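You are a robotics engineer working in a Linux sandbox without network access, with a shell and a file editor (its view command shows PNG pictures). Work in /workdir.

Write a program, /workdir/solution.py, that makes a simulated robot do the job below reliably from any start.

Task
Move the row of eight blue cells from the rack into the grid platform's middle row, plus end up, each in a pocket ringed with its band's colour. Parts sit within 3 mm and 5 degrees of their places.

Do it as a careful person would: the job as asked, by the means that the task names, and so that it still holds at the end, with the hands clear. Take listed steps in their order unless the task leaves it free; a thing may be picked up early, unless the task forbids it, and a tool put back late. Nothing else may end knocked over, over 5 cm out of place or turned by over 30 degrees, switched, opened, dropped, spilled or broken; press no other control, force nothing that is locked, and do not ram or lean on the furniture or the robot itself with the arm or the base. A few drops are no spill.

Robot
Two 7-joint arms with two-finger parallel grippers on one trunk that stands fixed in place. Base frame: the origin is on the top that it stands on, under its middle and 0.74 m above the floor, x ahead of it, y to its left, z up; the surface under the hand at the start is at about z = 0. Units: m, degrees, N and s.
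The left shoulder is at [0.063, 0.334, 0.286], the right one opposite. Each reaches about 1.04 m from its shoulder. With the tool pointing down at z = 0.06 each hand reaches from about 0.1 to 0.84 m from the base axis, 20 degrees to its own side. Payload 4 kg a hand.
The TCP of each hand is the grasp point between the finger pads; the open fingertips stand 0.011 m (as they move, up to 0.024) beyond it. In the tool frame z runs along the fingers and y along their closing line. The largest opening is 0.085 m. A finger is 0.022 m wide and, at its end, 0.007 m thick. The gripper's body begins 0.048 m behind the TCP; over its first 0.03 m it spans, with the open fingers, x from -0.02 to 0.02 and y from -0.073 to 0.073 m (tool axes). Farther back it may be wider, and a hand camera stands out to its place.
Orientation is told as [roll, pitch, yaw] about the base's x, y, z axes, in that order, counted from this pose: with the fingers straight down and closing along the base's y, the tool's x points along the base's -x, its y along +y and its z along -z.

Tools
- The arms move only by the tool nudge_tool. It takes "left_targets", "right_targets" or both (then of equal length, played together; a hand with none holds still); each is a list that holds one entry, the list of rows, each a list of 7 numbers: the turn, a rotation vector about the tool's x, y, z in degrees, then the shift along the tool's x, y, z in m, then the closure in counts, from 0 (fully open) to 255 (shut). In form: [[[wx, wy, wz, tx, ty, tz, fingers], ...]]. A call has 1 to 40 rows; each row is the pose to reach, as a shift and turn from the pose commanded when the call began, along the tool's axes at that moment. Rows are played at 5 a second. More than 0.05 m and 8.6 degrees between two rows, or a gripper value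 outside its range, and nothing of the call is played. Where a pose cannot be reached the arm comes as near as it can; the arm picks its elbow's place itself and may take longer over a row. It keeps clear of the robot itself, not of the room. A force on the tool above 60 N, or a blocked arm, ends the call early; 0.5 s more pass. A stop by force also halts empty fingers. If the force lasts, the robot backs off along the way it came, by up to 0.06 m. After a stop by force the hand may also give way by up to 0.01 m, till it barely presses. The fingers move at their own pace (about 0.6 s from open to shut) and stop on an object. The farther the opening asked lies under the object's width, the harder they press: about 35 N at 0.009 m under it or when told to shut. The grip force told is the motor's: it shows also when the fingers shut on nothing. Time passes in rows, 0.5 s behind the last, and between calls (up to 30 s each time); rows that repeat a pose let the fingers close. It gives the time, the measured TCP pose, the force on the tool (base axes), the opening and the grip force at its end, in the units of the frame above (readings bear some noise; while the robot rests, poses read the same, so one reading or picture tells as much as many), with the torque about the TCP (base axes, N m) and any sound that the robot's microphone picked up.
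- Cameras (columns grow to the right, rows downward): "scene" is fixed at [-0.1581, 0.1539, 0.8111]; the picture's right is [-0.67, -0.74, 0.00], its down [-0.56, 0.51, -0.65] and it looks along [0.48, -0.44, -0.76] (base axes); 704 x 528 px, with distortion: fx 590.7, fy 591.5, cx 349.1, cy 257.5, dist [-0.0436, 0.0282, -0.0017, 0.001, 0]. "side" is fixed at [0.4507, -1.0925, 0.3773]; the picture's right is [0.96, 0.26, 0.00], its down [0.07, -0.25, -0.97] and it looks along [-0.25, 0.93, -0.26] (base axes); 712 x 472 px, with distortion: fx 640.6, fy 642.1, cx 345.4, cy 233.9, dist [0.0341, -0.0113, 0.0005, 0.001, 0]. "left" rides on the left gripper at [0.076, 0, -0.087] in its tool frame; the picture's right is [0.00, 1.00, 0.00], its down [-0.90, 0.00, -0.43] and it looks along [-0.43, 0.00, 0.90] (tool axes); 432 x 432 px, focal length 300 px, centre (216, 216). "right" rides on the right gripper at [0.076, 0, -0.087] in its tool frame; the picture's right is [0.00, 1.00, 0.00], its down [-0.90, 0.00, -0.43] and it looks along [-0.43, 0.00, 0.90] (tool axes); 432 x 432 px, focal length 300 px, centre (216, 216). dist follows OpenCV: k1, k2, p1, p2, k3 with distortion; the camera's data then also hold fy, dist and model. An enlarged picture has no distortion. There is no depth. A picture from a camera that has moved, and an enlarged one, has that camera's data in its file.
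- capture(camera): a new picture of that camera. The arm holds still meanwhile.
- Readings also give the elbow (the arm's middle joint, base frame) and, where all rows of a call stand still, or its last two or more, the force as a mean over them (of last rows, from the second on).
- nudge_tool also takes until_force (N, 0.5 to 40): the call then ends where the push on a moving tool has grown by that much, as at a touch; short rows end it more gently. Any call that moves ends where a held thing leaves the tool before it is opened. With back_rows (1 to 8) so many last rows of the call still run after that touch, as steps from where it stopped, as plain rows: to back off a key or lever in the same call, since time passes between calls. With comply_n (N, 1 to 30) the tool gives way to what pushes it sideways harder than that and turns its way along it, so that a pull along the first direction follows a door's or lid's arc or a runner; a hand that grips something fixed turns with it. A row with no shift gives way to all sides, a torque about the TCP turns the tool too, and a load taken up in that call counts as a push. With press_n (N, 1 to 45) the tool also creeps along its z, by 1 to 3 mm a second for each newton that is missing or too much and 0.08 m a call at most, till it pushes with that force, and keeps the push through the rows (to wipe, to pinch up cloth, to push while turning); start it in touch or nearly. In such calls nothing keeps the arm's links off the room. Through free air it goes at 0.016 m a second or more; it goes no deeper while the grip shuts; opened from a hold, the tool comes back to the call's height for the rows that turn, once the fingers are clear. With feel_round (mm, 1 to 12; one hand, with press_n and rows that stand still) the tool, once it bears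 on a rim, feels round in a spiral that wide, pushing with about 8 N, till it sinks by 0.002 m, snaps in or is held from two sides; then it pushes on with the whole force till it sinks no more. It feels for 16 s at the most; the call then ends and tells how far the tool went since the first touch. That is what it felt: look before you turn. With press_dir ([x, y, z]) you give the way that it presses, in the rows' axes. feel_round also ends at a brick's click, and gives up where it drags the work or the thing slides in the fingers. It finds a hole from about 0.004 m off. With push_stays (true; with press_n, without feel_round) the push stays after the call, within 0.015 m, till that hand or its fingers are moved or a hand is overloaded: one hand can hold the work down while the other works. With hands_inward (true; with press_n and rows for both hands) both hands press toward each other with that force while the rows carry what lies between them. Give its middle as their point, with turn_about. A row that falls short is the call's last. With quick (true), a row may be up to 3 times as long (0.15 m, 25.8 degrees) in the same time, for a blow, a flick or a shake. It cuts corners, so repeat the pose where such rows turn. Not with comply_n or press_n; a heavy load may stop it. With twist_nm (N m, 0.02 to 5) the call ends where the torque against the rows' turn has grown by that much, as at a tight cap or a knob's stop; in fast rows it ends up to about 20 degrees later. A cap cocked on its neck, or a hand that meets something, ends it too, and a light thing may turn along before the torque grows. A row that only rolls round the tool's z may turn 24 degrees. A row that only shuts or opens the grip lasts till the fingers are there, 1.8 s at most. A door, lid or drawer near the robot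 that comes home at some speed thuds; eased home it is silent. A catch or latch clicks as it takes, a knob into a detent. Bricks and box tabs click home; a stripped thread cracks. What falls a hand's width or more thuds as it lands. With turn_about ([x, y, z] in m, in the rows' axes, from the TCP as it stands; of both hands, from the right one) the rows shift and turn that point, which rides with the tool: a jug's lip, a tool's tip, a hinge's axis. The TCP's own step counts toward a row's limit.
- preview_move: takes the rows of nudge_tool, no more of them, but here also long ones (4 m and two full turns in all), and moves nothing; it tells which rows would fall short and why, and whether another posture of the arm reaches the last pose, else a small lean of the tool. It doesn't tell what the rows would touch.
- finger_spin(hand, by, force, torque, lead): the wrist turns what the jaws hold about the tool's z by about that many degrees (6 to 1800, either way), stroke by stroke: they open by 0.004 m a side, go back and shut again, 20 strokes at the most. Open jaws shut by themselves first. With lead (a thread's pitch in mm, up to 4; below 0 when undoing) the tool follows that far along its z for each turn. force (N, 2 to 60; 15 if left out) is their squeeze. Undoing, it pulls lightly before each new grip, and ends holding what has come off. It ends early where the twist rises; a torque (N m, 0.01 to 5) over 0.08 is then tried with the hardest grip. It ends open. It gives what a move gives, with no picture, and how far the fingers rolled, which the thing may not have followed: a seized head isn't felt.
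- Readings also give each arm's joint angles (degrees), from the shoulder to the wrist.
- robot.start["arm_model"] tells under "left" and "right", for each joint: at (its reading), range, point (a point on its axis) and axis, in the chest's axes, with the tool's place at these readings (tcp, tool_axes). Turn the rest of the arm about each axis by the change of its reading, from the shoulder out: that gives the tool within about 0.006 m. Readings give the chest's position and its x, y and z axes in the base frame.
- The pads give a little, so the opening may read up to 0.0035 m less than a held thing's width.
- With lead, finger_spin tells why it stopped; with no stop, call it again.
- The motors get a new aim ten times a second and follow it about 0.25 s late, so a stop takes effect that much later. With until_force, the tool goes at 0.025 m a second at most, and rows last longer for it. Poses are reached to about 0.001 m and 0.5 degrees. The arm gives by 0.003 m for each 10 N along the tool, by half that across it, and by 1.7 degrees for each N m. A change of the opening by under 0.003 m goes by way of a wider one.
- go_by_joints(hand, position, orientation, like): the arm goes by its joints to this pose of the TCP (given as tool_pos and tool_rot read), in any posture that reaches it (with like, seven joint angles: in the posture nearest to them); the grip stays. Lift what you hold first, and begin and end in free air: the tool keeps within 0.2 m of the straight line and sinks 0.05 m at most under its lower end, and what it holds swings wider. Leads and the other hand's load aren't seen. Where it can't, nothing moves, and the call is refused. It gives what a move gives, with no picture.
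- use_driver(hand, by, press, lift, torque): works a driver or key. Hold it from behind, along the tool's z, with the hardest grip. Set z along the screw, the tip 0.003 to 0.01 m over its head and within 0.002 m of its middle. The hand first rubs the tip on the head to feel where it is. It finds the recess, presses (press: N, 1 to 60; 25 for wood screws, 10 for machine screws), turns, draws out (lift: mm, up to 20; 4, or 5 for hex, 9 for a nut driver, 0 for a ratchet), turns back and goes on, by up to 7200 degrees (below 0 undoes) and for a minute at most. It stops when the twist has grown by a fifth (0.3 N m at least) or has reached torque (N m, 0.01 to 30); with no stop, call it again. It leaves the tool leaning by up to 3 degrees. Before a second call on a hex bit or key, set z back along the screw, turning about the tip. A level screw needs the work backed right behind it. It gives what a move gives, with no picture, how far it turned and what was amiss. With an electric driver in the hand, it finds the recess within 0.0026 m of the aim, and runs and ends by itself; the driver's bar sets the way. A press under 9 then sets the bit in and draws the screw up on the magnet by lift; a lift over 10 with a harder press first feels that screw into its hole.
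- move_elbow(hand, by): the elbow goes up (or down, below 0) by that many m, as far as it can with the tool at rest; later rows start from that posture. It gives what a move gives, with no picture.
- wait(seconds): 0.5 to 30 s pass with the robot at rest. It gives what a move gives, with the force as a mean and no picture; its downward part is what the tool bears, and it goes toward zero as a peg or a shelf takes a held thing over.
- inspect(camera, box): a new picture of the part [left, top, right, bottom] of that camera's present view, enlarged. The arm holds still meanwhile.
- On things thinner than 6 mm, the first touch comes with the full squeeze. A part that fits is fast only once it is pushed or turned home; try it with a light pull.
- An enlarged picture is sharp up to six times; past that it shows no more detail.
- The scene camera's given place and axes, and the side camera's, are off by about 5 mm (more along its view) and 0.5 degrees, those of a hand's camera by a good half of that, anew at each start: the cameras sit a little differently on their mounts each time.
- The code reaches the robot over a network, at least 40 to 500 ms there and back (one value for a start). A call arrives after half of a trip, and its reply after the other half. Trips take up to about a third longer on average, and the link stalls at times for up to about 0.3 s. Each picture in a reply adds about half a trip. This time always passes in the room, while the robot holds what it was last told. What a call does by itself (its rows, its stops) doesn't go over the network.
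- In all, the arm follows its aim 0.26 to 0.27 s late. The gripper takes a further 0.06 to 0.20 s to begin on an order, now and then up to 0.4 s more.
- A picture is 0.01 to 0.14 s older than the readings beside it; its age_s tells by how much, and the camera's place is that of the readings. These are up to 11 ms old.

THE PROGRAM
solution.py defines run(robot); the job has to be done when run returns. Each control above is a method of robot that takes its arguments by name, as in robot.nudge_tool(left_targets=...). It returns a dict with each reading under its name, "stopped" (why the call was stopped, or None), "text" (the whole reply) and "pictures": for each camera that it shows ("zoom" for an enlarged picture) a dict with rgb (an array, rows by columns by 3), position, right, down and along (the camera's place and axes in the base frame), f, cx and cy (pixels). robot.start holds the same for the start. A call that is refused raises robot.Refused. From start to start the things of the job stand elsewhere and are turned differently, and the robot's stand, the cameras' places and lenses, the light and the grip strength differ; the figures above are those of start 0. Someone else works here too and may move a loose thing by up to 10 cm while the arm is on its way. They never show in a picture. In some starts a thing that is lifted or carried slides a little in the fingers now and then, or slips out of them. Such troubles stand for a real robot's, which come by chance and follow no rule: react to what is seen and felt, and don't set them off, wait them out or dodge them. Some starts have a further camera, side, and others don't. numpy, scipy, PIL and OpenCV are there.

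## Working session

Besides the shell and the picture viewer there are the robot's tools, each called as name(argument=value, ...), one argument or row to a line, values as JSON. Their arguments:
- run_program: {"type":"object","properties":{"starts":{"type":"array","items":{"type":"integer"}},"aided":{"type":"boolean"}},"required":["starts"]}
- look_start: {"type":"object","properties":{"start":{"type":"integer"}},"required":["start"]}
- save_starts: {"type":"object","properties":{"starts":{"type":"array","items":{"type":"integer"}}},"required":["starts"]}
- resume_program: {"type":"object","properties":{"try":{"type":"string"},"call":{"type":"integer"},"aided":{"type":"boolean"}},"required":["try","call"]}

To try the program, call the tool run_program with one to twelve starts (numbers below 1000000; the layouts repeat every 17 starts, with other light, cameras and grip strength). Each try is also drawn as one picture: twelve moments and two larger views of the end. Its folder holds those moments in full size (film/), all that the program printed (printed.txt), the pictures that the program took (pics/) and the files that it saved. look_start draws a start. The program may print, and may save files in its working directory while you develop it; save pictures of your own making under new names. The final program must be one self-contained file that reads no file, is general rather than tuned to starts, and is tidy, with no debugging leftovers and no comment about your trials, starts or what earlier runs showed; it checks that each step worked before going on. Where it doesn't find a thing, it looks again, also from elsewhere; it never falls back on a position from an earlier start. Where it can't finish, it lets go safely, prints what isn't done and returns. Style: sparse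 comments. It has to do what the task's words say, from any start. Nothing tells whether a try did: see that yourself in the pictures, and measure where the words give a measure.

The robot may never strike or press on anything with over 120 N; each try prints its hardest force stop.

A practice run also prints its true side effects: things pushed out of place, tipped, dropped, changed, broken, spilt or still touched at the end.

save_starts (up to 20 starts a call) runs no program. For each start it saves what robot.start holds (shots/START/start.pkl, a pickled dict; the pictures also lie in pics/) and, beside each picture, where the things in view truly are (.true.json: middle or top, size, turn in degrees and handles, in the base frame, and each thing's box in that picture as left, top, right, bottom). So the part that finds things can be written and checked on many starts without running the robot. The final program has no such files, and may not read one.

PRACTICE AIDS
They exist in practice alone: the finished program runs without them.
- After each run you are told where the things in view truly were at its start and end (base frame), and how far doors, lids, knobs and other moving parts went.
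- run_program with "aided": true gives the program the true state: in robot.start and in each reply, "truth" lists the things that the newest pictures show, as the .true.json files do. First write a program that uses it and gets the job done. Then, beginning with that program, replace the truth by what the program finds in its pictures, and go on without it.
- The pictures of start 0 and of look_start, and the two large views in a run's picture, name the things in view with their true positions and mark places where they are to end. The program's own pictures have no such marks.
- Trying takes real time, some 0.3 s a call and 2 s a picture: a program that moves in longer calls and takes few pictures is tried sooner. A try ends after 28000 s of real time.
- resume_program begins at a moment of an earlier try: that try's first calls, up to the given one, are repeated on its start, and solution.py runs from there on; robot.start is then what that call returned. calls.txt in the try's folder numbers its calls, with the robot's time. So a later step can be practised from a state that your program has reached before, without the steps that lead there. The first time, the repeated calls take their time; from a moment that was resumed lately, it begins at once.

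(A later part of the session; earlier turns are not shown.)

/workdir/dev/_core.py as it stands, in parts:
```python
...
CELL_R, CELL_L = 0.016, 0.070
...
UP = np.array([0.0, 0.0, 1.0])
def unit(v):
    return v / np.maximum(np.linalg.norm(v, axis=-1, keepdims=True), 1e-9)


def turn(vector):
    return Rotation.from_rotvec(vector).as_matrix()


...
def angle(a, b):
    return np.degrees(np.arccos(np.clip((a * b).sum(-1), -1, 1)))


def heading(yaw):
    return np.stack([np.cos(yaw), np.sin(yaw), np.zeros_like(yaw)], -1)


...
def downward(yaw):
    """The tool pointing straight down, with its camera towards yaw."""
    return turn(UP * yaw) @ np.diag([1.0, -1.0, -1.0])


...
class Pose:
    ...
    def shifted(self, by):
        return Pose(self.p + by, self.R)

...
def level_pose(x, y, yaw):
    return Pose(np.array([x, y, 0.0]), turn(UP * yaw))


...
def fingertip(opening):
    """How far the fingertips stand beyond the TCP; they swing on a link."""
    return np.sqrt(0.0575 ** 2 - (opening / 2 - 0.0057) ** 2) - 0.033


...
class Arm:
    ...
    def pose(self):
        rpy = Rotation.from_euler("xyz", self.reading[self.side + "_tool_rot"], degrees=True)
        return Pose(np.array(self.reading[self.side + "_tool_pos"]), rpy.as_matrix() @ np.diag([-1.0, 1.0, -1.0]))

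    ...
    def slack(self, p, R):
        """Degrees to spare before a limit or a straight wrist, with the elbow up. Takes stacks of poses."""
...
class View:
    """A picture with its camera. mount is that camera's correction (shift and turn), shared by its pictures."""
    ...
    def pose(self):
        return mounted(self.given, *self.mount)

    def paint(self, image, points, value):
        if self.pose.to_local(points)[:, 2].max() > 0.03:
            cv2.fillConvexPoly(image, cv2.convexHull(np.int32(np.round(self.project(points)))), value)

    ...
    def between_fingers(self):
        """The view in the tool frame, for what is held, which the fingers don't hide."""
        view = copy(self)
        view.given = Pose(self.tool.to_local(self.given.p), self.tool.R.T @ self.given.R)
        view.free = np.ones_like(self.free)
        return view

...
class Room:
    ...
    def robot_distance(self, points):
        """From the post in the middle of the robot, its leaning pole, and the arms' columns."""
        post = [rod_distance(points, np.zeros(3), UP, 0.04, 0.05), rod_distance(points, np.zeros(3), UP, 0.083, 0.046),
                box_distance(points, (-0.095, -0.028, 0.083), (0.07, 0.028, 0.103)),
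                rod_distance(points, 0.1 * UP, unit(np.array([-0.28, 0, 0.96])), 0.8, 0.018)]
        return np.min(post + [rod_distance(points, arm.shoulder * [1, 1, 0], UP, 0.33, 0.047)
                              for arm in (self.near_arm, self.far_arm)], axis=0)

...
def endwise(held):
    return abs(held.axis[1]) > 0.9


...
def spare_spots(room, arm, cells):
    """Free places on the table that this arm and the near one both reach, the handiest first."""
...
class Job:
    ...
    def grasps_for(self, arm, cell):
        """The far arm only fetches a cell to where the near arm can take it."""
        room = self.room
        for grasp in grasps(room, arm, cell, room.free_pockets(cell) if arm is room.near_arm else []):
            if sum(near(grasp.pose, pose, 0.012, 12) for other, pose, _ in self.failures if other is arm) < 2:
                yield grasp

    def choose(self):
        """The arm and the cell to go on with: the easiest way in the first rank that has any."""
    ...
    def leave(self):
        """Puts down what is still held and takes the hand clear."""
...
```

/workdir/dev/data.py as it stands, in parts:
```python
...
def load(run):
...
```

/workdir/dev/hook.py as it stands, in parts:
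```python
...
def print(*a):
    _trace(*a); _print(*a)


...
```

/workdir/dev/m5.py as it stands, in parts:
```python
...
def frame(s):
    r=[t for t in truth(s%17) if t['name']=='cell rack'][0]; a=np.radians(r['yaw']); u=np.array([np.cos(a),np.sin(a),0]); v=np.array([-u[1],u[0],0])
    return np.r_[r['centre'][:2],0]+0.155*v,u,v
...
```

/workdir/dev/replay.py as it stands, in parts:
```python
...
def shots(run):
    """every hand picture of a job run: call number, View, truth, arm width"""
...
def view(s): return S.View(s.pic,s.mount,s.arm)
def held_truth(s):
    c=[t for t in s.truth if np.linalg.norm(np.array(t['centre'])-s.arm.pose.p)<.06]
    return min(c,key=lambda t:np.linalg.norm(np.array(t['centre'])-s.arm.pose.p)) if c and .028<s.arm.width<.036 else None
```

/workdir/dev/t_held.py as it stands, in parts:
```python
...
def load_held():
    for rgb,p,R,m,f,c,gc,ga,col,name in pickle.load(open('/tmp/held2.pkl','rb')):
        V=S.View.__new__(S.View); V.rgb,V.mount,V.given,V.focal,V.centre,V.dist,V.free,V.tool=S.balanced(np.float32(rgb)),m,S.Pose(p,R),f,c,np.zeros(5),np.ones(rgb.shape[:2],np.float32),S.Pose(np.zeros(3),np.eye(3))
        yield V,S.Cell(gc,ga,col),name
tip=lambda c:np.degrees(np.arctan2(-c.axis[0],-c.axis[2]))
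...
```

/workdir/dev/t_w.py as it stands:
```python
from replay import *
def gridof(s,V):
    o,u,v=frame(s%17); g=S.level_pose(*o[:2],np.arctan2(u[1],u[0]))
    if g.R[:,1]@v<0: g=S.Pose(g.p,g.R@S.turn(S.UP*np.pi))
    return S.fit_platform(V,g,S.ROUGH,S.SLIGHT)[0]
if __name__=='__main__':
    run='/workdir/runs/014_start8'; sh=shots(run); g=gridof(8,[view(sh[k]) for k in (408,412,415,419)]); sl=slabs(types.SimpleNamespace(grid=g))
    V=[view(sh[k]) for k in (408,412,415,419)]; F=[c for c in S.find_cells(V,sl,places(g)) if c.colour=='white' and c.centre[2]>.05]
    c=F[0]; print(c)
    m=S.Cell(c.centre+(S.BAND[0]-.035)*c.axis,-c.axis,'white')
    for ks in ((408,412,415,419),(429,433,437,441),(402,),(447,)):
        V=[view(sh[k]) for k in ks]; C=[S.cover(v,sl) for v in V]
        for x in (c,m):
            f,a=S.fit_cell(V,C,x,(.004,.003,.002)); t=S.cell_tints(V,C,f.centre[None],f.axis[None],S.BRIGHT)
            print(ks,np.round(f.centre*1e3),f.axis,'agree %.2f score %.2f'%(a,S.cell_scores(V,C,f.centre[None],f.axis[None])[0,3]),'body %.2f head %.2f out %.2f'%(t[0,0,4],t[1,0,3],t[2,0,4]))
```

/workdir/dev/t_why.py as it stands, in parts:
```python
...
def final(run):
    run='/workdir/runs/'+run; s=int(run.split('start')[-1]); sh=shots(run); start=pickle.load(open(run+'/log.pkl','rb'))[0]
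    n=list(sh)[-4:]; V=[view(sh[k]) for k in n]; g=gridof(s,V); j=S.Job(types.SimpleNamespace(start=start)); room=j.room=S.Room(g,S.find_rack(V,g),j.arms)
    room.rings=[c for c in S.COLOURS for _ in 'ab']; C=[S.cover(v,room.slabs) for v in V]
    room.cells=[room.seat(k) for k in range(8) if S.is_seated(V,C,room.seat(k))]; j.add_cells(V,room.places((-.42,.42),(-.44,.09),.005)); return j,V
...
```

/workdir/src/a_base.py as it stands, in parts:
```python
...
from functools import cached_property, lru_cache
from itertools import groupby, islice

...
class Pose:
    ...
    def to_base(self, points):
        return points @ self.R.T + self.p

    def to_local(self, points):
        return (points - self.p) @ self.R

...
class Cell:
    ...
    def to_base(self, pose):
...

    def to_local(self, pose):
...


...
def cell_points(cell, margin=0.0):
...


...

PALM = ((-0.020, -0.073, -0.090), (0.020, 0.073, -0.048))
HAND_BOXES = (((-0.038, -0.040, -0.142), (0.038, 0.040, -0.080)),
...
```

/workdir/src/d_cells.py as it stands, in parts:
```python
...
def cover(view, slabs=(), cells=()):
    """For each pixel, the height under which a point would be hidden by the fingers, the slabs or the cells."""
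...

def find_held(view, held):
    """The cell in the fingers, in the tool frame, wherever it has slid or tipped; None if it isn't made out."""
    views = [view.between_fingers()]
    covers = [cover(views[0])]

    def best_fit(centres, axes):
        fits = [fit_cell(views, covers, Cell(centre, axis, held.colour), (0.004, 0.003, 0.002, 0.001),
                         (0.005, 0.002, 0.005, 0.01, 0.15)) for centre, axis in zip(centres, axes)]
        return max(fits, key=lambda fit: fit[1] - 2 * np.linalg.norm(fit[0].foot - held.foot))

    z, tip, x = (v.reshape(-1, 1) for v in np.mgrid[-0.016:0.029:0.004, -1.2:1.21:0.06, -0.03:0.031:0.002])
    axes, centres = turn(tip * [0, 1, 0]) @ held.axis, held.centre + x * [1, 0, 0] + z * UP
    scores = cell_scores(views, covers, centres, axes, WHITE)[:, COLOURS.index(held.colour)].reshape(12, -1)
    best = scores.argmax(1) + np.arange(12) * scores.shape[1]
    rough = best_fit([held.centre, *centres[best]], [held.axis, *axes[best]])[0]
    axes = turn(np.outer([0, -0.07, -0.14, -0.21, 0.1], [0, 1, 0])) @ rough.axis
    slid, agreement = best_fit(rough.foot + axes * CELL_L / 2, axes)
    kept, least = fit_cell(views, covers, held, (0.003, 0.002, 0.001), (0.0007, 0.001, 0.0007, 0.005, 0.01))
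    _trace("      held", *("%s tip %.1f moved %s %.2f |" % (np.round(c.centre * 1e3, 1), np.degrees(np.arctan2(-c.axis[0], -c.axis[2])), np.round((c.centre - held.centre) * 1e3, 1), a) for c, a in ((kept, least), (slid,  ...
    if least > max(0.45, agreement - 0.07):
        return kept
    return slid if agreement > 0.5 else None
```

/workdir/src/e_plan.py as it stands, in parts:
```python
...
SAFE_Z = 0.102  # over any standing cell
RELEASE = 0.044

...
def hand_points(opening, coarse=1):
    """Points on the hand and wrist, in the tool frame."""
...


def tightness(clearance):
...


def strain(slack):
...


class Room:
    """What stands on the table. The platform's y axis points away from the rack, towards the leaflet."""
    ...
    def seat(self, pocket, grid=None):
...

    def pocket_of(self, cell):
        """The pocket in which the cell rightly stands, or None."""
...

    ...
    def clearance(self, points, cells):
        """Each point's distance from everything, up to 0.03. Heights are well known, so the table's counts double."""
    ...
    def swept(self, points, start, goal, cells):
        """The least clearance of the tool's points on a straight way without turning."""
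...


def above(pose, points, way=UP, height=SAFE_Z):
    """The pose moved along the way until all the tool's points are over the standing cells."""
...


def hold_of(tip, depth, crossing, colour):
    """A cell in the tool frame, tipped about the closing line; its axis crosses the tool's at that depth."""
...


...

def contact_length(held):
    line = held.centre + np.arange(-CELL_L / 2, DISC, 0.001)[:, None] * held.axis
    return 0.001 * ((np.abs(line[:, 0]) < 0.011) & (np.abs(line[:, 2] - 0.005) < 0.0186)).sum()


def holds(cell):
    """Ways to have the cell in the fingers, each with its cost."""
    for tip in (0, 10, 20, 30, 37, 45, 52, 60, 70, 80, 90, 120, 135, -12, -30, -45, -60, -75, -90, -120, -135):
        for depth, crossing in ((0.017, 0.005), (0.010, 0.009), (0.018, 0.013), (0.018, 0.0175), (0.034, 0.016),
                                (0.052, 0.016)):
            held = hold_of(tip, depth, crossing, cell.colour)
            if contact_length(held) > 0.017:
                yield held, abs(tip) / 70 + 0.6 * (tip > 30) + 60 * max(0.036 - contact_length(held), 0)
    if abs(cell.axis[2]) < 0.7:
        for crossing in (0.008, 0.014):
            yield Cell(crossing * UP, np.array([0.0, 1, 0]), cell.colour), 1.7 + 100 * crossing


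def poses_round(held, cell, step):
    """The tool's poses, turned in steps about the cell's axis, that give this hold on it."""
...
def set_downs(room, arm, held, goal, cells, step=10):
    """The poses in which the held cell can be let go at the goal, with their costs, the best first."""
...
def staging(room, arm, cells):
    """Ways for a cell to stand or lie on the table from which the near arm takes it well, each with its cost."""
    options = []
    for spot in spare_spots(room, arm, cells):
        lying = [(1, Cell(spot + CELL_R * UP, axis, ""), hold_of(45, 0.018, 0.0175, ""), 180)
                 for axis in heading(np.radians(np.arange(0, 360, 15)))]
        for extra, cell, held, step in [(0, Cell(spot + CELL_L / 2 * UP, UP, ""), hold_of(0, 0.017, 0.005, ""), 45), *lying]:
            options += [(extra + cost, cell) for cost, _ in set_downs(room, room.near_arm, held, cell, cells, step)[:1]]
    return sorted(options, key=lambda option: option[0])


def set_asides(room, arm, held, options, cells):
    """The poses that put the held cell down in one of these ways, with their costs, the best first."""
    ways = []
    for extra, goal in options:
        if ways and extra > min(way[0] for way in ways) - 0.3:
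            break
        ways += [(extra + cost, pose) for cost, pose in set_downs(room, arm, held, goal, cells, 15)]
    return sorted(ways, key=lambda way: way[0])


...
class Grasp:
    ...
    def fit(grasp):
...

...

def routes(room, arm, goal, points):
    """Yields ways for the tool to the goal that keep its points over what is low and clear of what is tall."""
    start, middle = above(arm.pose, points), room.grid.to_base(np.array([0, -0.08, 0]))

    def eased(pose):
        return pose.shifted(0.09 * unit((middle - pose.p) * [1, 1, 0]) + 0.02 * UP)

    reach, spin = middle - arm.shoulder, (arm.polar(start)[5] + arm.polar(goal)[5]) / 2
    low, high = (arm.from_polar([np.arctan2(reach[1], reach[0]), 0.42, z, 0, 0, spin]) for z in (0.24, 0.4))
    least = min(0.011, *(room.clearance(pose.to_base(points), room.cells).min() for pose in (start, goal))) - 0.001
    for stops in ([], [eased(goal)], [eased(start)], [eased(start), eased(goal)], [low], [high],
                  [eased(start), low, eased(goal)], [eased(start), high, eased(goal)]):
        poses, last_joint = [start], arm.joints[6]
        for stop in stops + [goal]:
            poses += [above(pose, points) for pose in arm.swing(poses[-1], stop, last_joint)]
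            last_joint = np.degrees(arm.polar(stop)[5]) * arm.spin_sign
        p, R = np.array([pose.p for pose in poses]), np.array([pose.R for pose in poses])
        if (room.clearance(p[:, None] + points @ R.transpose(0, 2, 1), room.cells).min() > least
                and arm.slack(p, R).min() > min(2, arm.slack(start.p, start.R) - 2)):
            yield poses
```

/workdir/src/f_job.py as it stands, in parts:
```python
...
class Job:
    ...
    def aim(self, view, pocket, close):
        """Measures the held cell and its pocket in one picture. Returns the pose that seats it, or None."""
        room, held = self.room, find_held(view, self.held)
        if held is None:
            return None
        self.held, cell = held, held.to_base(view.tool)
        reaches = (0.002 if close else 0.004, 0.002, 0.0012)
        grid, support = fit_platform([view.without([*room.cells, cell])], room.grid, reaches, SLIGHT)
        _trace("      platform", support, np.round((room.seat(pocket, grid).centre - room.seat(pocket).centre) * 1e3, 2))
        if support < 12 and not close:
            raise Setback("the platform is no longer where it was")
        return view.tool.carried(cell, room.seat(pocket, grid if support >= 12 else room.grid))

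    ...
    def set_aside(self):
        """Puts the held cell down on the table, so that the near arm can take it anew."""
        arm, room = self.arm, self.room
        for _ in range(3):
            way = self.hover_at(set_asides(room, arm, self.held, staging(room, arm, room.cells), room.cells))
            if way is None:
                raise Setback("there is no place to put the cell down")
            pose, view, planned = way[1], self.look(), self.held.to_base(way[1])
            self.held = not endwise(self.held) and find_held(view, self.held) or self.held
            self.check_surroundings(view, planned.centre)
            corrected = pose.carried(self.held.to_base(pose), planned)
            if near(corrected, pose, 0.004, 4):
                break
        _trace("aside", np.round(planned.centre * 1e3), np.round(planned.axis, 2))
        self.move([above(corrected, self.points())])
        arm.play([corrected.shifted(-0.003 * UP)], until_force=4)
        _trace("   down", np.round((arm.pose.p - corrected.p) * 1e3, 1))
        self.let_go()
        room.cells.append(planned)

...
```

View /workdir/view/a.png

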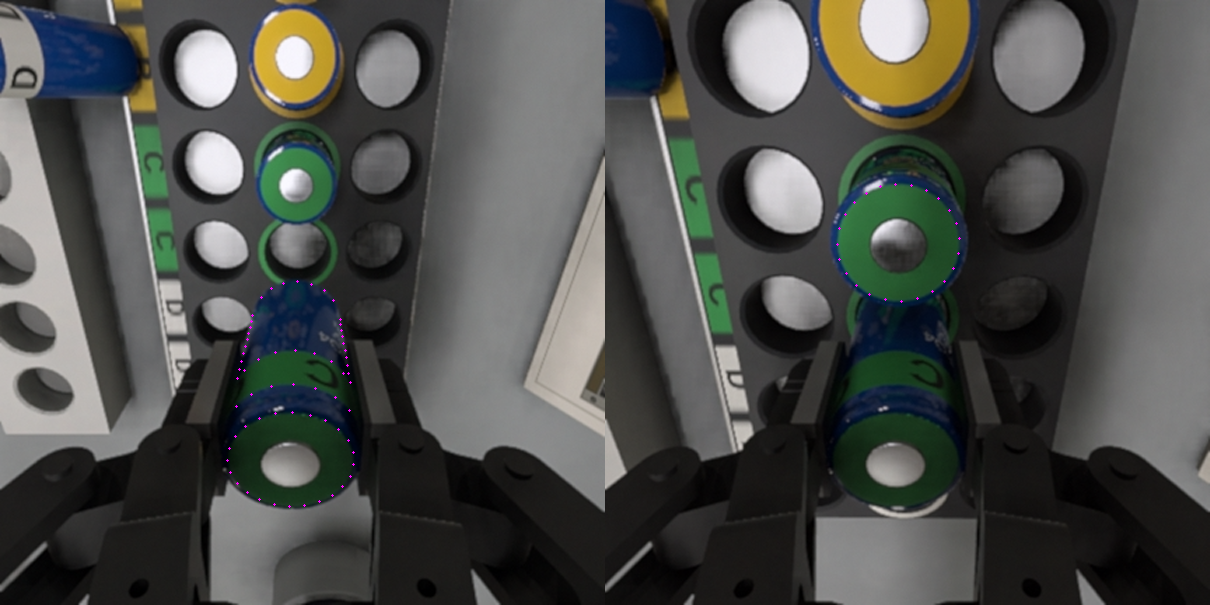

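```bash
cd /workdir/dev && cat mk_held.py t_held.py
```

```text
from replay import *
data=[]
for run in sys.argv[1:]:
    sh=shots(run); s=int(run.split('start')[-1]); o,u,v=frame(s); L=open(run+'/trace.txt').read().split('\n'); groups=[]
    off=np.array([l for l in L if l.startswith('rings')][1].split('[')[1].split(']')[0].split(),float)/1e3-o
    for l in L:
        if l.startswith('take'): ax=np.array(l.split('[')[2].split(']')[0].split(),float); groups.append((l.split()[2],np.degrees(np.arctan2(-ax[0],-ax[2])),[]))
        m=re.match(r"   #(\d+) capture",l)
        if m: n=int(m[1])
        if l.startswith('      held') and held_truth(sh[n]): groups[-1][2].append(n)
    for col,nom,ns in groups:
        if not ns: continue
        ups=[sh[n].arm.pose.R.T@S.UP for n in ns]; tool=np.degrees([np.arctan2(-a[0],-a[2]) for a in ups]); side=np.degrees([np.arcsin(a[1]) for a in ups]); T=np.array([held_truth(sh[n])['tilt'] for n in ns])
        c=np.arange(-100,100,.1); cost=((np.hypot(tool[:,None]-c,side[:,None])-T[:,None])**2).sum(0)+.01*(c-nom)**2; tp=c[cost.argmin()]
        ctr=np.mean([sh[n].arm.pose.to_local(np.array(held_truth(sh[n])['centre'])+off) for n in ns],0)
        if abs(tp-nom)>2.5 or cost.min()>1.5: print(run,ns,col,'nom %.0f true %.1f cost %.1f'%(nom,tp,cost.min()))
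        for n in ns[:2]:
            W=view(sh[n]).between_fingers(); data.append((np.uint8(sh[n].pic['rgb']),W.given.p,W.given.R,W.mount.copy(),W.focal,W.centre,ctr,S.hold_of(tp,0,0,'').axis,col,'%s:%d'%(run.split('/')[-1],n)))
pickle.dump(data,open('/tmp/held2.pkl','wb')); print(len(data))
from replay import *
np.set_printoptions(precision=2)
def load_held():
    for rgb,p,R,m,f,c,gc,ga,col,name in pickle.load(open('/tmp/held2.pkl','rb')):
        V=S.View.__new__(S.View); V.rgb,V.mount,V.given,V.focal,V.centre,V.dist,V.free,V.tool=S.balanced(np.float32(rgb)),m,S.Pose(p,R),f,c,np.zeros(5),np.ones(rgb.shape[:2],np.float32),S.Pose(np.zeros(3),np.eye(3))
        yield V,S.Cell(gc,ga,col),name
tip=lambda c:np.degrees(np.arctan2(-c.axis[0],-c.axis[2]))
def err(f,g): e=(f.foot-g.foot)*1e3; return e@np.cross([0,1,0],g.axis),e[1],e@g.axis,tip(f)-tip(g)
def table(rows):
    for key in sorted({r[0] for r in rows}):
        m=np.array([r[1:] for r in rows if r[0]==key]); print(' ',key,len(m),m.mean(0),m.std(0),'max',np.abs(m[:,[0,3]]).max(0),'min %.2f'%m[:,4].min())
if __name__=='__main__':
  rng=np.random.default_rng(0); rows=[]; slid=int(sys.argv[1])
  for i,(V,g,z) in enumerate(load_held()):
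        if not S.insertable(g): continue
        h=S.Cell(g.centre+rng.normal(size=3)*[.0007,0,.0007]-slid*np.array([rng.uniform(-.006,.006),0,rng.uniform(0,.015)]),S.turn([0,rng.normal()*.015+slid*rng.uniform(-.4,.4),0])@g.axis,g.colour)
        f=S.find_held(V,h)
        if f is None: print(z,g.colour,'tip %.0f'%tip(g),'NONE'); continue
        rows.append(((bool(tip(g)>24),g.colour),*err(f,g),0))
        if abs(rows[-1][1])>2.2 or abs(tip(f)-tip(g))>2.5: print(z,g.colour,'tip %.0f'%tip(g),np.array(rows[-1][1:]))
  table(rows)
```

```bash
cd /workdir && python3 - <<'EOF'
def sub(p,a,b):
    s=open(p).read(); assert s.count(a)==1,(p,a,s.count(a)); open(p,'w').write(s.replace(a,b))
s=open('src/e_plan.py').read()
old=s[s.index('def contact_length'):s.index('def holds(')]
sub('src/e_plan.py',old,'')
sub('src/a_base.py','PALM = (',old.replace('def contact_length(held):\n','def contact_length(held):\n    """How much of a cell\'s length, given in the tool frame, lies between the pads."""\n')+'PALM = (')
sub('src/d_cells.py','''def find_held(view, held):
    """The cell in the fingers, in the tool frame, wherever it has slid or tipped; None if it isn't made out."""
    views = [view.between_fingers()]
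    covers = [cover(views[0])]
''','''def held_cover(view, held, others):
    """Leaves out the other cells, except where the held one is before them."""
    heights, expected = np.full(view.free.shape, -1, np.float32), held.to_base(view.tool)
    for cell in sorted([*others, expected], key=lambda cell: -np.linalg.norm((cell.centre - view.pose.p)[:2])):
        margin, height = (0.004, -1) if cell is expected else (0.001, 9)
        view.paint(heights, cell_points(cell, margin), height)
    return heights


def find_held(view, held, others):
    """The cell in the fingers, in the tool frame, wherever it has slid or tipped; None if it isn't made out."""
    views, covers = [view.between_fingers()], [held_cover(view, held, others)]
''')
sub('src/d_cells.py','''        return max(fits, key=lambda fit: fit[1] - 2 * np.linalg.norm(fit[0].foot - held.foot))
''','''        fits = [(cell, agreement * (contact_length(cell) > 0.004)) for cell, agreement in fits]
        return max(fits, key=lambda fit: fit[1] - 2 * np.linalg.norm(fit[0].foot - held.foot))
''')
sub('src/f_job.py','room, held = self.room, find_held(view, self.held)','room, held = self.room, find_held(view, self.held, self.room.cells)')
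sub('src/f_job.py','find_held(view, self.held) or','find_held(view, self.held, room.cells) or')
EOF
cd dev && cat > mk_held.py <<'EOF'
from replay import *
data=[]
for run in sys.argv[1:]:
    sh=shots(run); s=int(run.split('start')[-1]); o,u,v=frame(s%17); L=open(run+'/trace.txt').read().split('\n'); groups=[]
    off=np.array([l for l in L if l.startswith('rings')][1].split('[')[1].split(']')[0].split(),float)/1e3-o
    for l in L:
        if l.startswith('take'): ax=np.array(l.split('[')[2].split(']')[0].split(),float); groups.append((l.split()[2],np.degrees(np.arctan2(-ax[0],-ax[2])),[]))
        m=re.match(r"   #(\d+) capture",l)
        if m: n=int(m[1])
        if l.startswith('      held') and held_truth(sh[n]): groups[-1][2].append(n)
    for col,nom,ns in groups:
        if not ns: continue
        ups=[sh[n].arm.pose.R.T@S.UP for n in ns]; tool=np.degrees([np.arctan2(-a[0],-a[2]) for a in ups]); side=np.degrees([np.arcsin(a[1]) for a in ups]); T=np.array([held_truth(sh[n])['tilt'] for n in ns])
        c=np.arange(-100,100,.1); cost=((np.hypot(tool[:,None]-c,side[:,None])-T[:,None])**2).sum(0)+.01*(c-nom)**2; tp=c[cost.argmin()]
        ctr=np.mean([sh[n].arm.pose.to_local(np.array(held_truth(sh[n])['centre'])+off) for n in ns],0)
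        if cost.min()>1.5: continue
        for n in ns[:2]:
            others=[np.array(t['centre'])+off for t in sh[n].truth if t is not held_truth(sh[n]) and t['tilt']<5]
            data.append((sh[n].pic,sh[n].mount.copy(),sh[n].arm.pose,others,ctr,S.hold_of(tp,0,0,'').axis,col,'%s:%d'%(run.split('/')[-1],n)))
pickle.dump([(a,b,(c.p,c.R),*d) for a,b,c,*d in data],open('/tmp/held3.pkl','wb')); print(len(data))
EOF
python3 mk_held.py /workdir/runs/011_* /workdir/runs/015_* && python3 - <<'EOF'
s=open('t_held.py').read()
a=s.index('def load_held'); b=s.index('tip=lambda')
s=s[:a]+'''def load_held():
    for pic,m,tool,others,gc,ga,col,name in pickle.load(open('/tmp/held3.pkl','rb')):
        V=S.View(pic,m); V.tool=S.Pose(*tool); V.others=[S.Cell(p,S.UP,'') for p in others]*int(os.environ.get('MASK',1))
        yield V,S.Cell(gc,ga,col),name
'''+s[b:]
s=s.replace('S.find_held(V,h)','S.find_held(V,h,V.others)').replace('(bool(tip(g)>24),g.colour)','bool(tip(g)>24)')
open('t_held.py','w').write(s)
EOF
(MASK=0 python3 t_held.py 0 > /tmp/o1.txt & python3 t_held.py 0 > /tmp/o2.txt; wait; MASK=0 python3 t_held.py 1 > /tmp/o3.txt & python3 t_held.py 1 > /tmp/o4.txt; wait); for i in 1 2 3 4; do echo -- $i; cat /tmp/o$i.txt | tr -s ' '; done
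```

```text
193
-- 1
011_start6:161 green tip 34 [ 2.43 0.72 0.56 -0.83 0. ]
011_start7:170 green tip 28 [ 2.92 1.22 -0.24 0.25 0. ]
015_start14:203 green tip 37 [-0.53 0.46 -0.3 3.72 0. ]
015_start14:207 green tip 37 [0.28 0.23 0.16 2.86 0. ]
 False 118 [ 0.24 -0.17 0.2 -0.03 0. ] [0.59 0.76 0.43 0.31 0. ] max [1.58 0.86] min 0.00
 True 70 [0.64 0.44 0.75 0.07 0. ] [0.71 0.68 0.5 0.77 0. ] max [2.92 3.72] min 0.00
-- 2
011_start6:161 green tip 34 [ 2.43 0.72 0.56 -0.83 0. ]
011_start7:170 green tip 28 [ 2.92 1.22 -0.24 0.25 0. ]
015_start14:203 green tip 37 [-0.53 0.46 -0.3 3.72 0. ]
015_start14:207 green tip 37 [0.28 0.23 0.16 2.86 0. ]
 False 118 [ 0.25 -0.18 0.2 -0.03 0. ] [0.6 0.76 0.42 0.32 0. ] max [2.03 0.93] min 0.00
 True 70 [0.67 0.44 0.75 0.07 0. ] [0.74 0.68 0.5 0.77 0. ] max [2.92 3.72] min 0.00
-- 3
011_start1:217 white tip 30 NONE
011_start13:83 red tip 35 [ 1.45 -0.4 -2.13 4.95 0. ]
011_start13:87 red tip 35 [-5.34 -0.28 -2.5 11.62 0. ]
011_start13:277 white tip 30 [ 0.89 -0.75 -1.53 3.57 0. ]
011_start4:64 red tip 36 [ 1.73 0.23 -1.42 4.69 0. ]
011_start4:116 yellow tip 30 [-0.79 -0.33 -0.52 3.55 0. ]
011_start4:161 green tip 30 NONE
011_start4:165 green tip 30 [ 0.25 0.36 -0.98 3.26 0. ]
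011_start4:211 white tip 36 [0.33 0.51 0.03 2.73 0. ]
011_start6:161 green tip 34 [ 2.86 0.69 0.75 -1.41 0. ]
011_start7:170 green tip 28 [ 2.89 1.24 0.18 -0.43 0. ]
015_start10:121 yellow tip 10 [ 2.69 -1.35 -0.52 -0.74 0. ]
015_start14:203 green tip 37 [-0.57 0.45 -0.21 3.53 0. ]
015_start14:207 green tip 37 [0.33 0.25 0.06 3.1 0. ]
 False 118 [ 0.27 -0.15 0.2 -0.03 0. ] [0.82 0.79 0.49 0.32 0. ] max [2.69 1.33] min 0.00
 True 68 [0.73 0.5 0.51 0.54 0. ] [1.08 0.7 0.83 1.92 0. ] max [ 5.34 11.62] min 0.00
-- 4
011_start1:217 white tip 30 [ 2.76 -0.88 0.46 -0.56 0. ]
011_start13:87 red tip 35 [-5.34 -0.28 -2.5 11.62 0. ]
011_start13:277 white tip 30 [ 0.89 -0.75 -1.53 3.57 0. ]
011_start4:116 yellow tip 30 [-0.79 -0.33 -0.52 3.55 0. ]
011_start4:161 green tip 30 [ 0.15 -0.1 -1.1 3.59 0. ]
011_start4:165 green tip 30 [ 0.25 0.36 -0.98 3.26 0. ]
011_start6:161 green tip 34 [ 3.18 0.72 0.69 -1.5 0. ]
011_start7:123 yellow tip 30 [ 2.2 0.38 0.85 -0.13 0. ]
011_start7:170 green tip 28 [ 2.89 1.24 0.18 -0.43 0. ]
015_start12:415 yellow tip 30 [ 3.21 -0.36 -0.01 -0.26 0. ]
015_start14:203 green tip 37 [-0.53 0.47 -0.28 3.68 0. ]
015_start14:207 green tip 37 [0.33 0.25 0.06 3.1 0. ]
015_start2:339 white tip 30 NONE
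015_start8:447 white tip 30 [ 0.95 0.99 -2.28 5.68 0. ]
 False 118 [ 0.27 -0.15 0.2 -0.03 0. ] [0.8 0.79 0.47 0.31 0. ] max [2.06 1.33] min 0.00
 True 69 [0.76 0.48 0.52 0.46 0. ] [1.14 0.69 0.83 1.9 0. ] max [ 5.34 11.62] min 0.00
```

```bash
cd /workdir && python3 - <<'EOF'
def sub(p,a,b):
    s=open(p).read(); assert s.count(a)==1,(p,a,s.count(a)); open(p,'w').write(s.replace(a,b))
sub('src/e_plan.py','''        for crossing in (0.008, 0.014):
            yield Cell(crossing * UP, np.array([0.0, 1, 0]), cell.colour), 1.7 + 100 * crossing
''','''        for x, z in ((0, 0.008), (-0.003, 0.008), (0.003, 0.008), (0, 0.014)):
            yield Cell(np.array([x, 0, z]), np.array([0.0, 1, 0]), cell.colour), 1.7 + 100 * (z + abs(x))
''')
EOF
cd dev && cat > t_d.py <<'EOF'
from t_why import *
j,V=final('015_start14'); room=j.room; c=[c for c in room.cells if room.pocket_of(c) is None][0]; arm=room.far_arm; others=room.others(c)
held=S.Cell(.008*S.UP,np.array([0.,1,0]),'white'); p,R=S.poses_round(held,c,7.5); lean=S.angle(R[...,2],-S.UP)
for k in np.flatnonzero(lean<66):
    P=S.Pose(p[k],R[k]); pts=S.hand_points(.085); cl=room.clearance(P.to_base(pts),room.cells).min()
    if cl>0: print('%.0f %.1f'%(lean[k],cl*1e3),'slack %.0f %.0f'%(arm.slack(P.p,P.R),arm.slack(P.p+.07*S.UP,P.R)),[('%.1f'%(1e3*room.swept(pts,P,S.above(P,pts,w),room.cells))) for w in (S.UP,-P.R[:,2])],'lift %.1f'%(1e3*room.swept(S.hand_points(.07,2),P,S.above(P,S.cell_points(held)),others)))
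print([x[0] for x in S.set_asides(room,arm,held,S.staging(room,arm,others),others)[:3]], list(islice(j.grasps_for(arm,c),1)))
EOF
python3 t_d.py; grep -E "rings|^take|fall short" ../runs/015_start14/trace.txt | tail -3 | cut -c1-200
```

```text
30 3.1 slack 36 35 ['3.1', '3.1'] lift 3.1
23 4.2 slack 36 34 ['4.2', '4.2'] lift 4.2
[] []
take left white [275. 327.  35.] cost 0.7 True [-0.34 -0.   -0.94] 0.056
take left white [207. 307.  35.] cost 1.0 True [-0.5  -0.   -0.87] 0.056
rings left 4 274 [441.6 194.3   0. ] [-1.1 -1.9  0.8  2.4 -2.2 -1. ]
```

```bash
cd /workdir/dev && cat >> t_d.py <<'EOF'
sp=S.spare_spots(room,arm,others); print(np.round(sp,2)[:,:2].tolist(),[round(np.linalg.norm((s-arm.shoulder)[:2]),2) for s in sp]); print(len(S.staging(room,arm,others)))
s=room.grid.to_base(np.array([.28,-.02,0])); low=s[None]+.02*S.UP; print(s,room.robot_distance(low),room.clearance(low,others))
EOF
python3 t_d.py | tail -3
```

```text
[[0.22, -0.0], [0.16, -0.06], [0.17, 0.07], [0.13, 0.14], [-0.1, 0.17], [0.24, 0.36]] [np.float64(0.36), np.float64(0.29), np.float64(0.41), np.float64(0.47), np.float64(0.52), np.float64(0.72)]
3
[0.23 0.01 0.  ] [0.17] [0.03]
```

```bash
cd /workdir && python3 - <<'EOF'
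def sub(p,a,b):
    s=open(p).read(); assert s.count(a)==1,(p,a,s.count(a)); open(p,'w').write(s.replace(a,b))
s=open('src/e_plan.py').read()
old=s[s.index('    options = []\n    for spot in spare_spots'):s.index('def set_asides')]
new='''    ways = [(0, UP, 0, 45)] + [(extra, axis, tip, 180) for extra, tip in ((1, 45), (3, 80))
                               for axis in heading(np.radians(np.arange(0, 360, 15)))]
    options = []
    for spot in spare_spots(room, arm, cells):
        for extra, axis, tip, step in ways:
            cell = Cell(spot + (CELL_R if tip else CELL_L / 2) * UP, axis, "")
            held = hold_of(tip, 0.018, 0.0175 if tip else 0.005, "")
            options += [(extra + cost, cell) for cost, _ in set_downs(room, room.near_arm, held, cell, cells, step)[:1]]
    return sorted(options, key=lambda option: option[0])


'''
sub('src/e_plan.py',old,new)
EOF
cd dev && cat > t_mc.py <<'EOF'
from replay import *
from itertools import islice
def scene(s):
    st=pickle.load(open('/workdir/shots/%d/start.pkl'%s,'rb')); j=S.Job(types.SimpleNamespace(start=st)); o,u,v=frame(s); g=S.level_pose(*o[:2],np.arctan2(u[1],u[0]))
    if g.R[:,1]@v<0: g=S.Pose(g.p,g.R@S.turn(S.UP*np.pi))
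    room=j.room=S.Room(g,g.shifted(-.1555*g.R[:,1]),j.arms); room.rings=[c for c in S.COLOURS for _ in 'ab']; return j,room,g
def cases(s,room,g):
    rng=np.random.default_rng(s); U=rng.uniform; sg=lambda:np.pi*rng.integers(2)
    def free(c):
        pts=S.cell_points(c); low=pts.copy(); low[:,2]=np.maximum(low[:,2],.01)
        return (room.clearance(low,[]).min()>-.004) and c.centre[0]>-.05
    def mk(u,v,z,a): return S.Cell(g.to_base(np.array([u,v,z])),g.R@S.heading(np.float64(a)),'green')
    gens=[('groove',lambda:mk(U(-.19,.19),-.1055+U(-.002,.002),.016,sg()+U(-.02,.02)))]*3+[('table',lambda:mk(U(-.32,.32),U(-.36,-.1),.016,U(0,6.28)))]*3
    gens+=[('byrack',lambda:mk(U(-.19,.19),-.205,.016,sg()+U(-.02,.02))),('onrack',lambda:mk(U(-.17,.17),-.155,.056,U(0,6.28))),('onblock',lambda:mk(U(-.17,.17),-.04,.048,sg()+U(-.2,.2)))]
    def by(p,r):
        a=U(0,6.28); q=p*[1,1,0]+(r+.016)*S.heading(np.float64(a))+.016*S.UP
        return S.Cell(q if g.to_local(q)[1]>-.33 and np.linalg.norm(q-g.p)<np.linalg.norm(p*[1,1,0]-g.p) else q*0-1,S.heading(np.float64(a+np.pi/2+sg())),'green')
    gens+=[('column',lambda:by(room.near_arm.shoulder,.047)),('post',lambda:by(np.zeros(3),.05))]
    for name,gen in gens:
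        for _ in range(200):
            c=gen()
            if free(c): yield name,c; break
if __name__=='__main__':
  for s in range(int(sys.argv[1]),17,2):
    j,room,g=scene(s); out=[]
    for name,c in cases(s,room,g):
        room.cells=[room.seat(k) for k in range(8) if k!=5]+[c]; t=time.time(); arm,cell=j.choose()
        if arm is None: out.append('%s%s'%(name,np.int32(np.round([*g.to_local(c.centre)[:2]*1e3,np.degrees(np.arctan2(*(c.axis@g.R)[1::-1]))]))))
        elif arm is room.far_arm: out.append(name[0].upper())
        else: out.append('.')
    print(s,*out,flush=True)
EOF
(timeout 570 python3 t_mc.py 0 > /tmp/o1.txt & timeout 570 python3 t_mc.py 1 > /tmp/o2.txt; wait); cat /tmp/o1.txt /tmp/o2.txt | sort -n | tr -s ' '
```

```text
0 . . G . . . B . . column[-112 -316 37] post[-333 -112 -15]
1 . . . . . . byrack[ 95 -205 -1] . onblock[157 -40 1] column[ 230 -292 9] post[236 -40 104]
2 . . . . . . . . . column[-221 -294 163] post[-251 -68 -132]
3 . . . . . . B . . column[ 169 -272 134] post[ 381 -61 -164]
4 G G . . . . B . . C P
5 . . . . . T . . O column[ 29 -322 -135] P
6 . . . . . . . . . column[-228 -316 79] post[-290 52 -66]
7 . . . . . . . . . column[ 363 -245 -21] post[334 24 91]
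8 . . . . . . byrack[ -82 -205 -1] . . column[-279 -242 170] post[-287 47 -71]
9 . . . . . . . . . column[-219 -296 160] post[-254 22 136]
10 G . . . . . B . . column[ 378 -253 144] post[361 -27 -37]
11 . . . . . . . . . column[ 261 -295 -19] post[265 -81 -32]
12 . . . . . . B . . . P
13 . G . . . . B . . column[-111 -315 -145] post[-307 -225 41]
14 . G G . . . . . . . post[ 386 -191 -76]
15 . . . . T . B . . column[-239 -292 179] post[-280 38 -17]
16 . . . . T . B . . C post[291 -6 118]
```

```bash
cd /workdir/dev && cat > t_mc2.py <<'EOF'
from t_mc import *
for s in range(17):
    j,room,g=scene(s)
    for name,c in cases(s,room,g):
        if not(name in('column','post') or (s,name) in((1,'byrack'),(8,'byrack'),(1,'onblock'))): continue
        room.cells=[room.seat(k) for k in range(8) if k!=5]+[c]; out=[]
        for arm in (room.near_arm,room.far_arm):
            R_=[(-99,0,0,0,0)]
            for held,cost in S.holds(c):
                p,R=S.poses_round(held,c,7.5); lean=S.angle(R[...,2],-S.UP); sl=arm.slack(p,R); K=np.flatnonzero((lean<75)&(sl>0))
                if not len(K): continue
                cl=room.clearance(p[K,None]+S.hand_points(0.085 if S.endwise(held) else .041,2)@R[K].transpose(0,2,1),room.others(c)).min(1)
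                R_+=[(round(x*1e3),round(sl[k]),round(arm.slack(p[k]+.07*S.UP,R[k])),round(lean[k]),int(S.endwise(held))) for x,k in zip(cl,K)]
            out.append(max(R_,key=lambda r:min(r[0]*2,r[1])))
        print(s,name,np.int32(c.centre[:2]*1e3),*out)
EOF
timeout 500 python3 t_mc2.py | tr -s ' '
```

```text
0 column [ 69 -267] (4, 13, 12, 45, 1) (-1, 0, 1, 23, 1)
0 post [57 33] (20, 40, 34, 45, 1) (8, 4, 2, 45, 1)
1 byrack [204 181] (2, 5, 11, 15, 1) (2, 6, 3, 15, 1)
1 onblock [143 15] (-1, 10, 18, 20, 0) (-1, 22, 25, 37, 0)
1 column [ 70 267] (3, 13, 12, 45, 1) (-1, 0, 2, 23, 1)
1 post [63 16] (3, 14, 23, 23, 1) (3, 27, 37, 23, 1)
2 column [ 78 -269] (-13, 4, 6, 49, 0) (-13, 19, 20, 49, 0)
2 post [ 49 -43] (-7, 1, 13, 0, 1) (7, 48, 43, 30, 1)
3 column [ 58 267] (-13, 1, 3, 37, 0) (-13, 42, 43, 49, 0)
3 post [ 57 -31] (8, 2, 4, 30, 1) (-11, 2, 11, 15, 1)
4 column [120 313] (-13, 4, 6, 49, 0) (11, 18, 21, 45, 1)
4 post [-7 65] (-13, 20, 23, 37, 0) (19, 39, 31, 30, 1)
5 column [122 330] (-13, 4, 6, 49, 0) (-13, 4, 3, 38, 0)
5 post [19 63] (-13, 5, 0, 49, 0) (18, 48, 43, 23, 1)
6 column [ 121 -341] (-13, 4, 6, 49, 0) (-14, 36, 40, 41, 0)
6 post [60 26] (-8, 10, 23, 0, 1) (-8, 3, 18, 0, 1)
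7 column [ 37 271] (3, 0, 2, 37, 1) (10, 3, 7, 30, 1)
7 post [65 1] (7, 26, 35, 30, 1) (7, 28, 37, 30, 1)
8 byrack [ 268 -230] (5, 2, -7, 52, 1) (4, 3, 3, 8, 1)
8 column [ 70 -267] (-13, 4, 6, 49, 0) (-13, 31, 32, 49, 0)
8 post [62 21] (-5, 15, 27, 8, 1) (-5, 2, 17, 8, 1)
9 column [ 81 -270] (-13, 4, 6, 49, 0) (-13, 14, 15, 49, 0)
9 post [46 47] (-2, 0, 2, 30, 1) (-13, 36, 45, 37, 0)
10 column [ 22 279] (-13, 4, 6, 49, 0) (7, 3, 13, 45, 1)
10 post [39 53] (-13, 32, 37, 37, 0) (-3, 0, 1, 23, 1)
11 column [ 39 270] (-1, 0, 2, 37, 1) (10, 2, 5, 30, 1)
11 post [35 55] (-13, 29, 31, 37, 0) (-12, 3, 4, 8, 1)
12 column [ 71 268] (13, 13, 12, 45, 1) (-1, 0, 4, 23, 1)
12 post [11 64] (-13, 8, 2, 49, 0) (18, 49, 42, 23, 1)
13 column [ 70 -267] (-13, 4, 6, 49, 0) (-13, 31, 32, 49, 0)
13 post [ -4 -65] (-13, 17, 19, 37, 0) (-12, 29, 30, 36, 0)
14 column [ 61 266] (20, 13, 12, 45, 1) (-13, 42, 43, 49, 0)
14 post [33 56] (-13, 26, 28, 37, 0) (-11, 3, 4, 8, 1)
15 column [ 60 -267] (-13, 4, 6, 49, 0) (-13, 42, 44, 49, 0)
15 post [19 62] (-1, 25, 36, 8, 1) (-13, 5, -1, 49, 0)
16 column [ 32 273] (7, 0, 2, 37, 1) (10, 6, 10, 30, 1)
16 post [58 30] (5, 3, 8, 23, 1) (8, 41, 50, 30, 1)
```

```bash
cd /workdir && python3 - <<'EOF'
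def sub(p,a,b):
    s=open(p).read(); assert s.count(a)==1,(p,a,s.count(a)); open(p,'w').write(s.replace(a,b))
sub('src/e_plan.py','def routes(','''def pushes(room, arm, cell):
    """Ways to push a lying cell along its length with the shut fingers: cost, hover, first and last pose."""
    others, points, ways = room.others(cell), hand_points(0.0, 2), []
    leans = heading(np.radians(np.arange(0, 360, 15))) * np.radians([15, 30, 45, 55])[:, None, None]
    R = (turn(leans.reshape(-1, 3))[:, None] @ [downward(spin) for spin in np.arange(8) * np.pi / 4]).reshape(-1, 3, 3)
    for way in unit(np.outer([1, -1], cell.axis * [1, 1, 0])):
        goal = Cell(cell.centre + PUSH * way, cell.axis, cell.colour)
        if room.clearance(np.linspace(cell.centre, goal.centre + way * CELL_L / 2), others).min() < 0.008:
            continue
        first = cell.centre - way * (CELL_L / 2 + 0.02) - R[..., 2] * fingertip(0)
        last = first + (PUSH + 0.008) * way
        costs = strain(np.minimum(arm.slack(first, R), arm.slack(last, R))) + 10 * np.linalg.norm(goal.centre - room.rack.p)
        for k in np.flatnonzero(np.isfinite(costs)):
            start, end = Pose(first[k], R[k]), Pose(last[k], R[k])
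            if room.clearance(start.to_base(points), room.cells).min() > 0.0025:
                hover, away = (above(pose, points, -R[k, :, 2]) for pose in (start, end))
                clear = min(room.swept(points, start, hover, room.cells), room.swept(points, start, end, others),
                            room.swept(points, end, away, others))
                ways.append((costs[k] + tightness(clear) + strain(arm.slack(hover.p, hover.R)), hover, start, end))
    return sorted((way for way in ways if np.isfinite(way[0])), key=lambda way: way[0])


def routes(''')
sub('src/e_plan.py','RELEASE = 0.044','RELEASE, PUSH = 0.044, 0.07')
EOF
cd dev && cat > t_mc3.py <<'EOF'
from t_mc import *
for s in range(int(sys.argv[1]),17,2):
    j,room,g=scene(s)
    for name,c in cases(s,room,g):
        if not(name in('column','post') or (s,name) in((1,'byrack'),(8,'byrack'),(1,'onblock'))): continue
        out=[]
        for it in range(4):
            room.cells=[room.seat(k) for k in range(8) if k!=5]+[c]
            if j.choose()[0]: out.append('GRASP'); break
            t=time.time(); P=[(w,arm) for arm in (room.near_arm,room.far_arm) for w in S.pushes(room,arm,c)[:1]]
            if not P: out.append('stuck'); break
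            w,arm=min(P,key=lambda p:p[0][0]); c=S.Cell(c.centre+S.PUSH*S.unit(w[3].p-w[2].p),c.axis,c.colour); out.append('%s%s(%.0fs)'%('N' if arm is room.near_arm else 'F',np.int32(c.centre[:2]*1e3),time.time()-t))
        print(s,name,*out,flush=True)
EOF
(timeout 570 python3 t_mc3.py 0 > /tmp/o1.txt & timeout 570 python3 t_mc3.py 1 > /tmp/o2.txt; wait); cat /tmp/o1.txt /tmp/o2.txt | sort -n | tr -s ' '
```

```text
0 column F[ 0 -257](5s) GRASP
0 post N[ 92 -27](8s) GRASP
1 byrack F[274 180](4s) GRASP
1 column F[ 1 256](6s) GRASP
1 onblock F[213 17](2s) GRASP
1 post stuck
2 column F[ 11 -248](6s) GRASP
2 post F[ 2 -96](3s) GRASP
3 column stuck
3 post N[91 29](9s) GRASP
4 column GRASP
4 post GRASP
5 column N[123 260](2s) GRASP
5 post GRASP
6 column N[ 135 -272](3s) GRASP
6 post stuck
7 column N[102 246](6s) GRASP
7 post stuck
8 byrack N[ 198 -229](4s) N[ 128 -228](4s) GRASP
8 column N[ 139 -279](5s) GRASP
8 post stuck
9 column F[ 15 -247](6s) GRASP
9 post stuck
10 column F[ 78 237](6s) GRASP
10 post F[-16 94](9s) GRASP
11 column N[105 247](5s) GRASP
11 post stuck
12 column GRASP
12 post GRASP
13 column F[ 1 -255](5s) GRASP
13 post F[ 65 -70](8s) GRASP
14 column GRASP
14 post F[-26 92](10s) GRASP
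15 column N[ 130 -267](6s) GRASP
15 post stuck
16 column GRASP
16 post stuck
```

```bash
cd /workdir && python3 - <<'EOF'
def sub(p,a,b):
    s=open(p).read(); assert s.count(a)==1,(p,a,s.count(a)); open(p,'w').write(s.replace(a,b))
s=open('src/e_plan.py').read()
old=s[s.index('def pushes('):s.index('def routes(')]
new='''def pushes(room, arm, cell):
    """Yields the poses by which the shut fingers come down, push a lying cell out into the open, and leave."""
    others, points, along = room.others(cell), hand_points(0.0, 2), unit(cell.axis * [1, 1, 0])
    leans = heading(np.radians(np.arange(0, 360, 15))) * np.radians([15, 30, 45, 55])[:, None, None]
    R = (turn(leans.reshape(-1, 3))[:, None] @ [downward(spin) for spin in np.arange(8) * np.pi / 4]).reshape(-1, 3, 3)
    for slant, end in product((0, 0.4, -0.4), sorted((along, -along), key=lambda end: end @ (room.rack.p - cell.centre))):
        way = -turn(UP * slant) @ end
        if room.clearance(np.linspace(cell.centre, cell.centre + (PUSH + CELL_L / 2) * way), others).min() < 0.008:
            continue
        first = cell.centre + end * CELL_L / 2 - 0.022 * way - R[..., 2] * fingertip(0)
        slack = np.minimum(arm.slack(first, R), arm.slack(first + PUSH * way, R))
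        for k in np.argsort(-slack)[:(slack > 4).sum()]:
            start, stop = Pose(first[k], R[k]), Pose(first[k] + PUSH * way, R[k])
            hover, away = (above(pose, points, -R[k, :, 2]) for pose in (start, stop))
            legs = (start, start, room.cells), (start, hover, room.cells), (start, stop, others), (stop, away, others)
            if all(room.swept(points, *leg) > 0.003 for leg in legs) and arm.slack(hover.p, hover.R) > 4:
                yield hover, start, stop, away


'''
sub('src/e_plan.py',old,new)
sub('src/e_plan.py','0.044, 0.07\n','0.044, 0.08\n')
sub('src/a_base.py','groupby, islice','groupby, islice, product')
s=open('dev/t_mc3.py').read()
s=s.replace("S.pushes(room,arm,c)[:1]","islice(S.pushes(room,arm,c),1)").replace("min(P,key=lambda p:p[0][0])","P[0]").replace("S.PUSH*S.unit(w[3].p-w[2].p)",".068*S.unit(w[2].p-w[1].p)")
open('dev/t_mc3.py','w').write(s)
EOF
cd dev; (timeout 570 python3 t_mc3.py 0 > /tmp/o1.txt & timeout 570 python3 t_mc3.py 1 > /tmp/o2.txt; wait); cat /tmp/o1.txt /tmp/o2.txt | sort -n | tr -s ' ' | grep -v -E "^[0-9]+ [a-z]+ GRASP"
```

```text
0 column N[ 136 -277](5s) GRASP
0 post N[ 91 -25](4s) GRASP
1 byrack N[136 181](1s) F[204 181](3s) N[136 181](1s) F[204 181](3s)
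1 column N[137 279](3s) GRASP
1 onblock N[211 17](1s) GRASP
1 post stuck
2 column N[ 143 -289](3s) GRASP
2 post stuck
3 column F[ -4 241](6s) GRASP
3 post N[ 25 -91](9s) GRASP
5 column N[123 262](1s) GRASP
6 column N[ 134 -274](2s) GRASP
6 post stuck
7 column N[100 246](0s) GRASP
7 post stuck
8 byrack N[ 336 -232](1s) GRASP
8 column N[ 137 -279](4s) GRASP
8 post stuck
9 column N[ 145 -293](3s) GRASP
9 post stuck
10 column N[ 77 239](0s) GRASP
10 post N[ 4 111](7s) GRASP
11 column N[103 248](0s) GRASP
11 post F[ -3 111](20s) GRASP
13 column N[ 137 -279](5s) GRASP
13 post N[ 56 -96](6s) GRASP
14 post N[ -6 111](21s) GRASP
15 column N[ 128 -267](4s) GRASP
15 post stuck
16 post stuck
```

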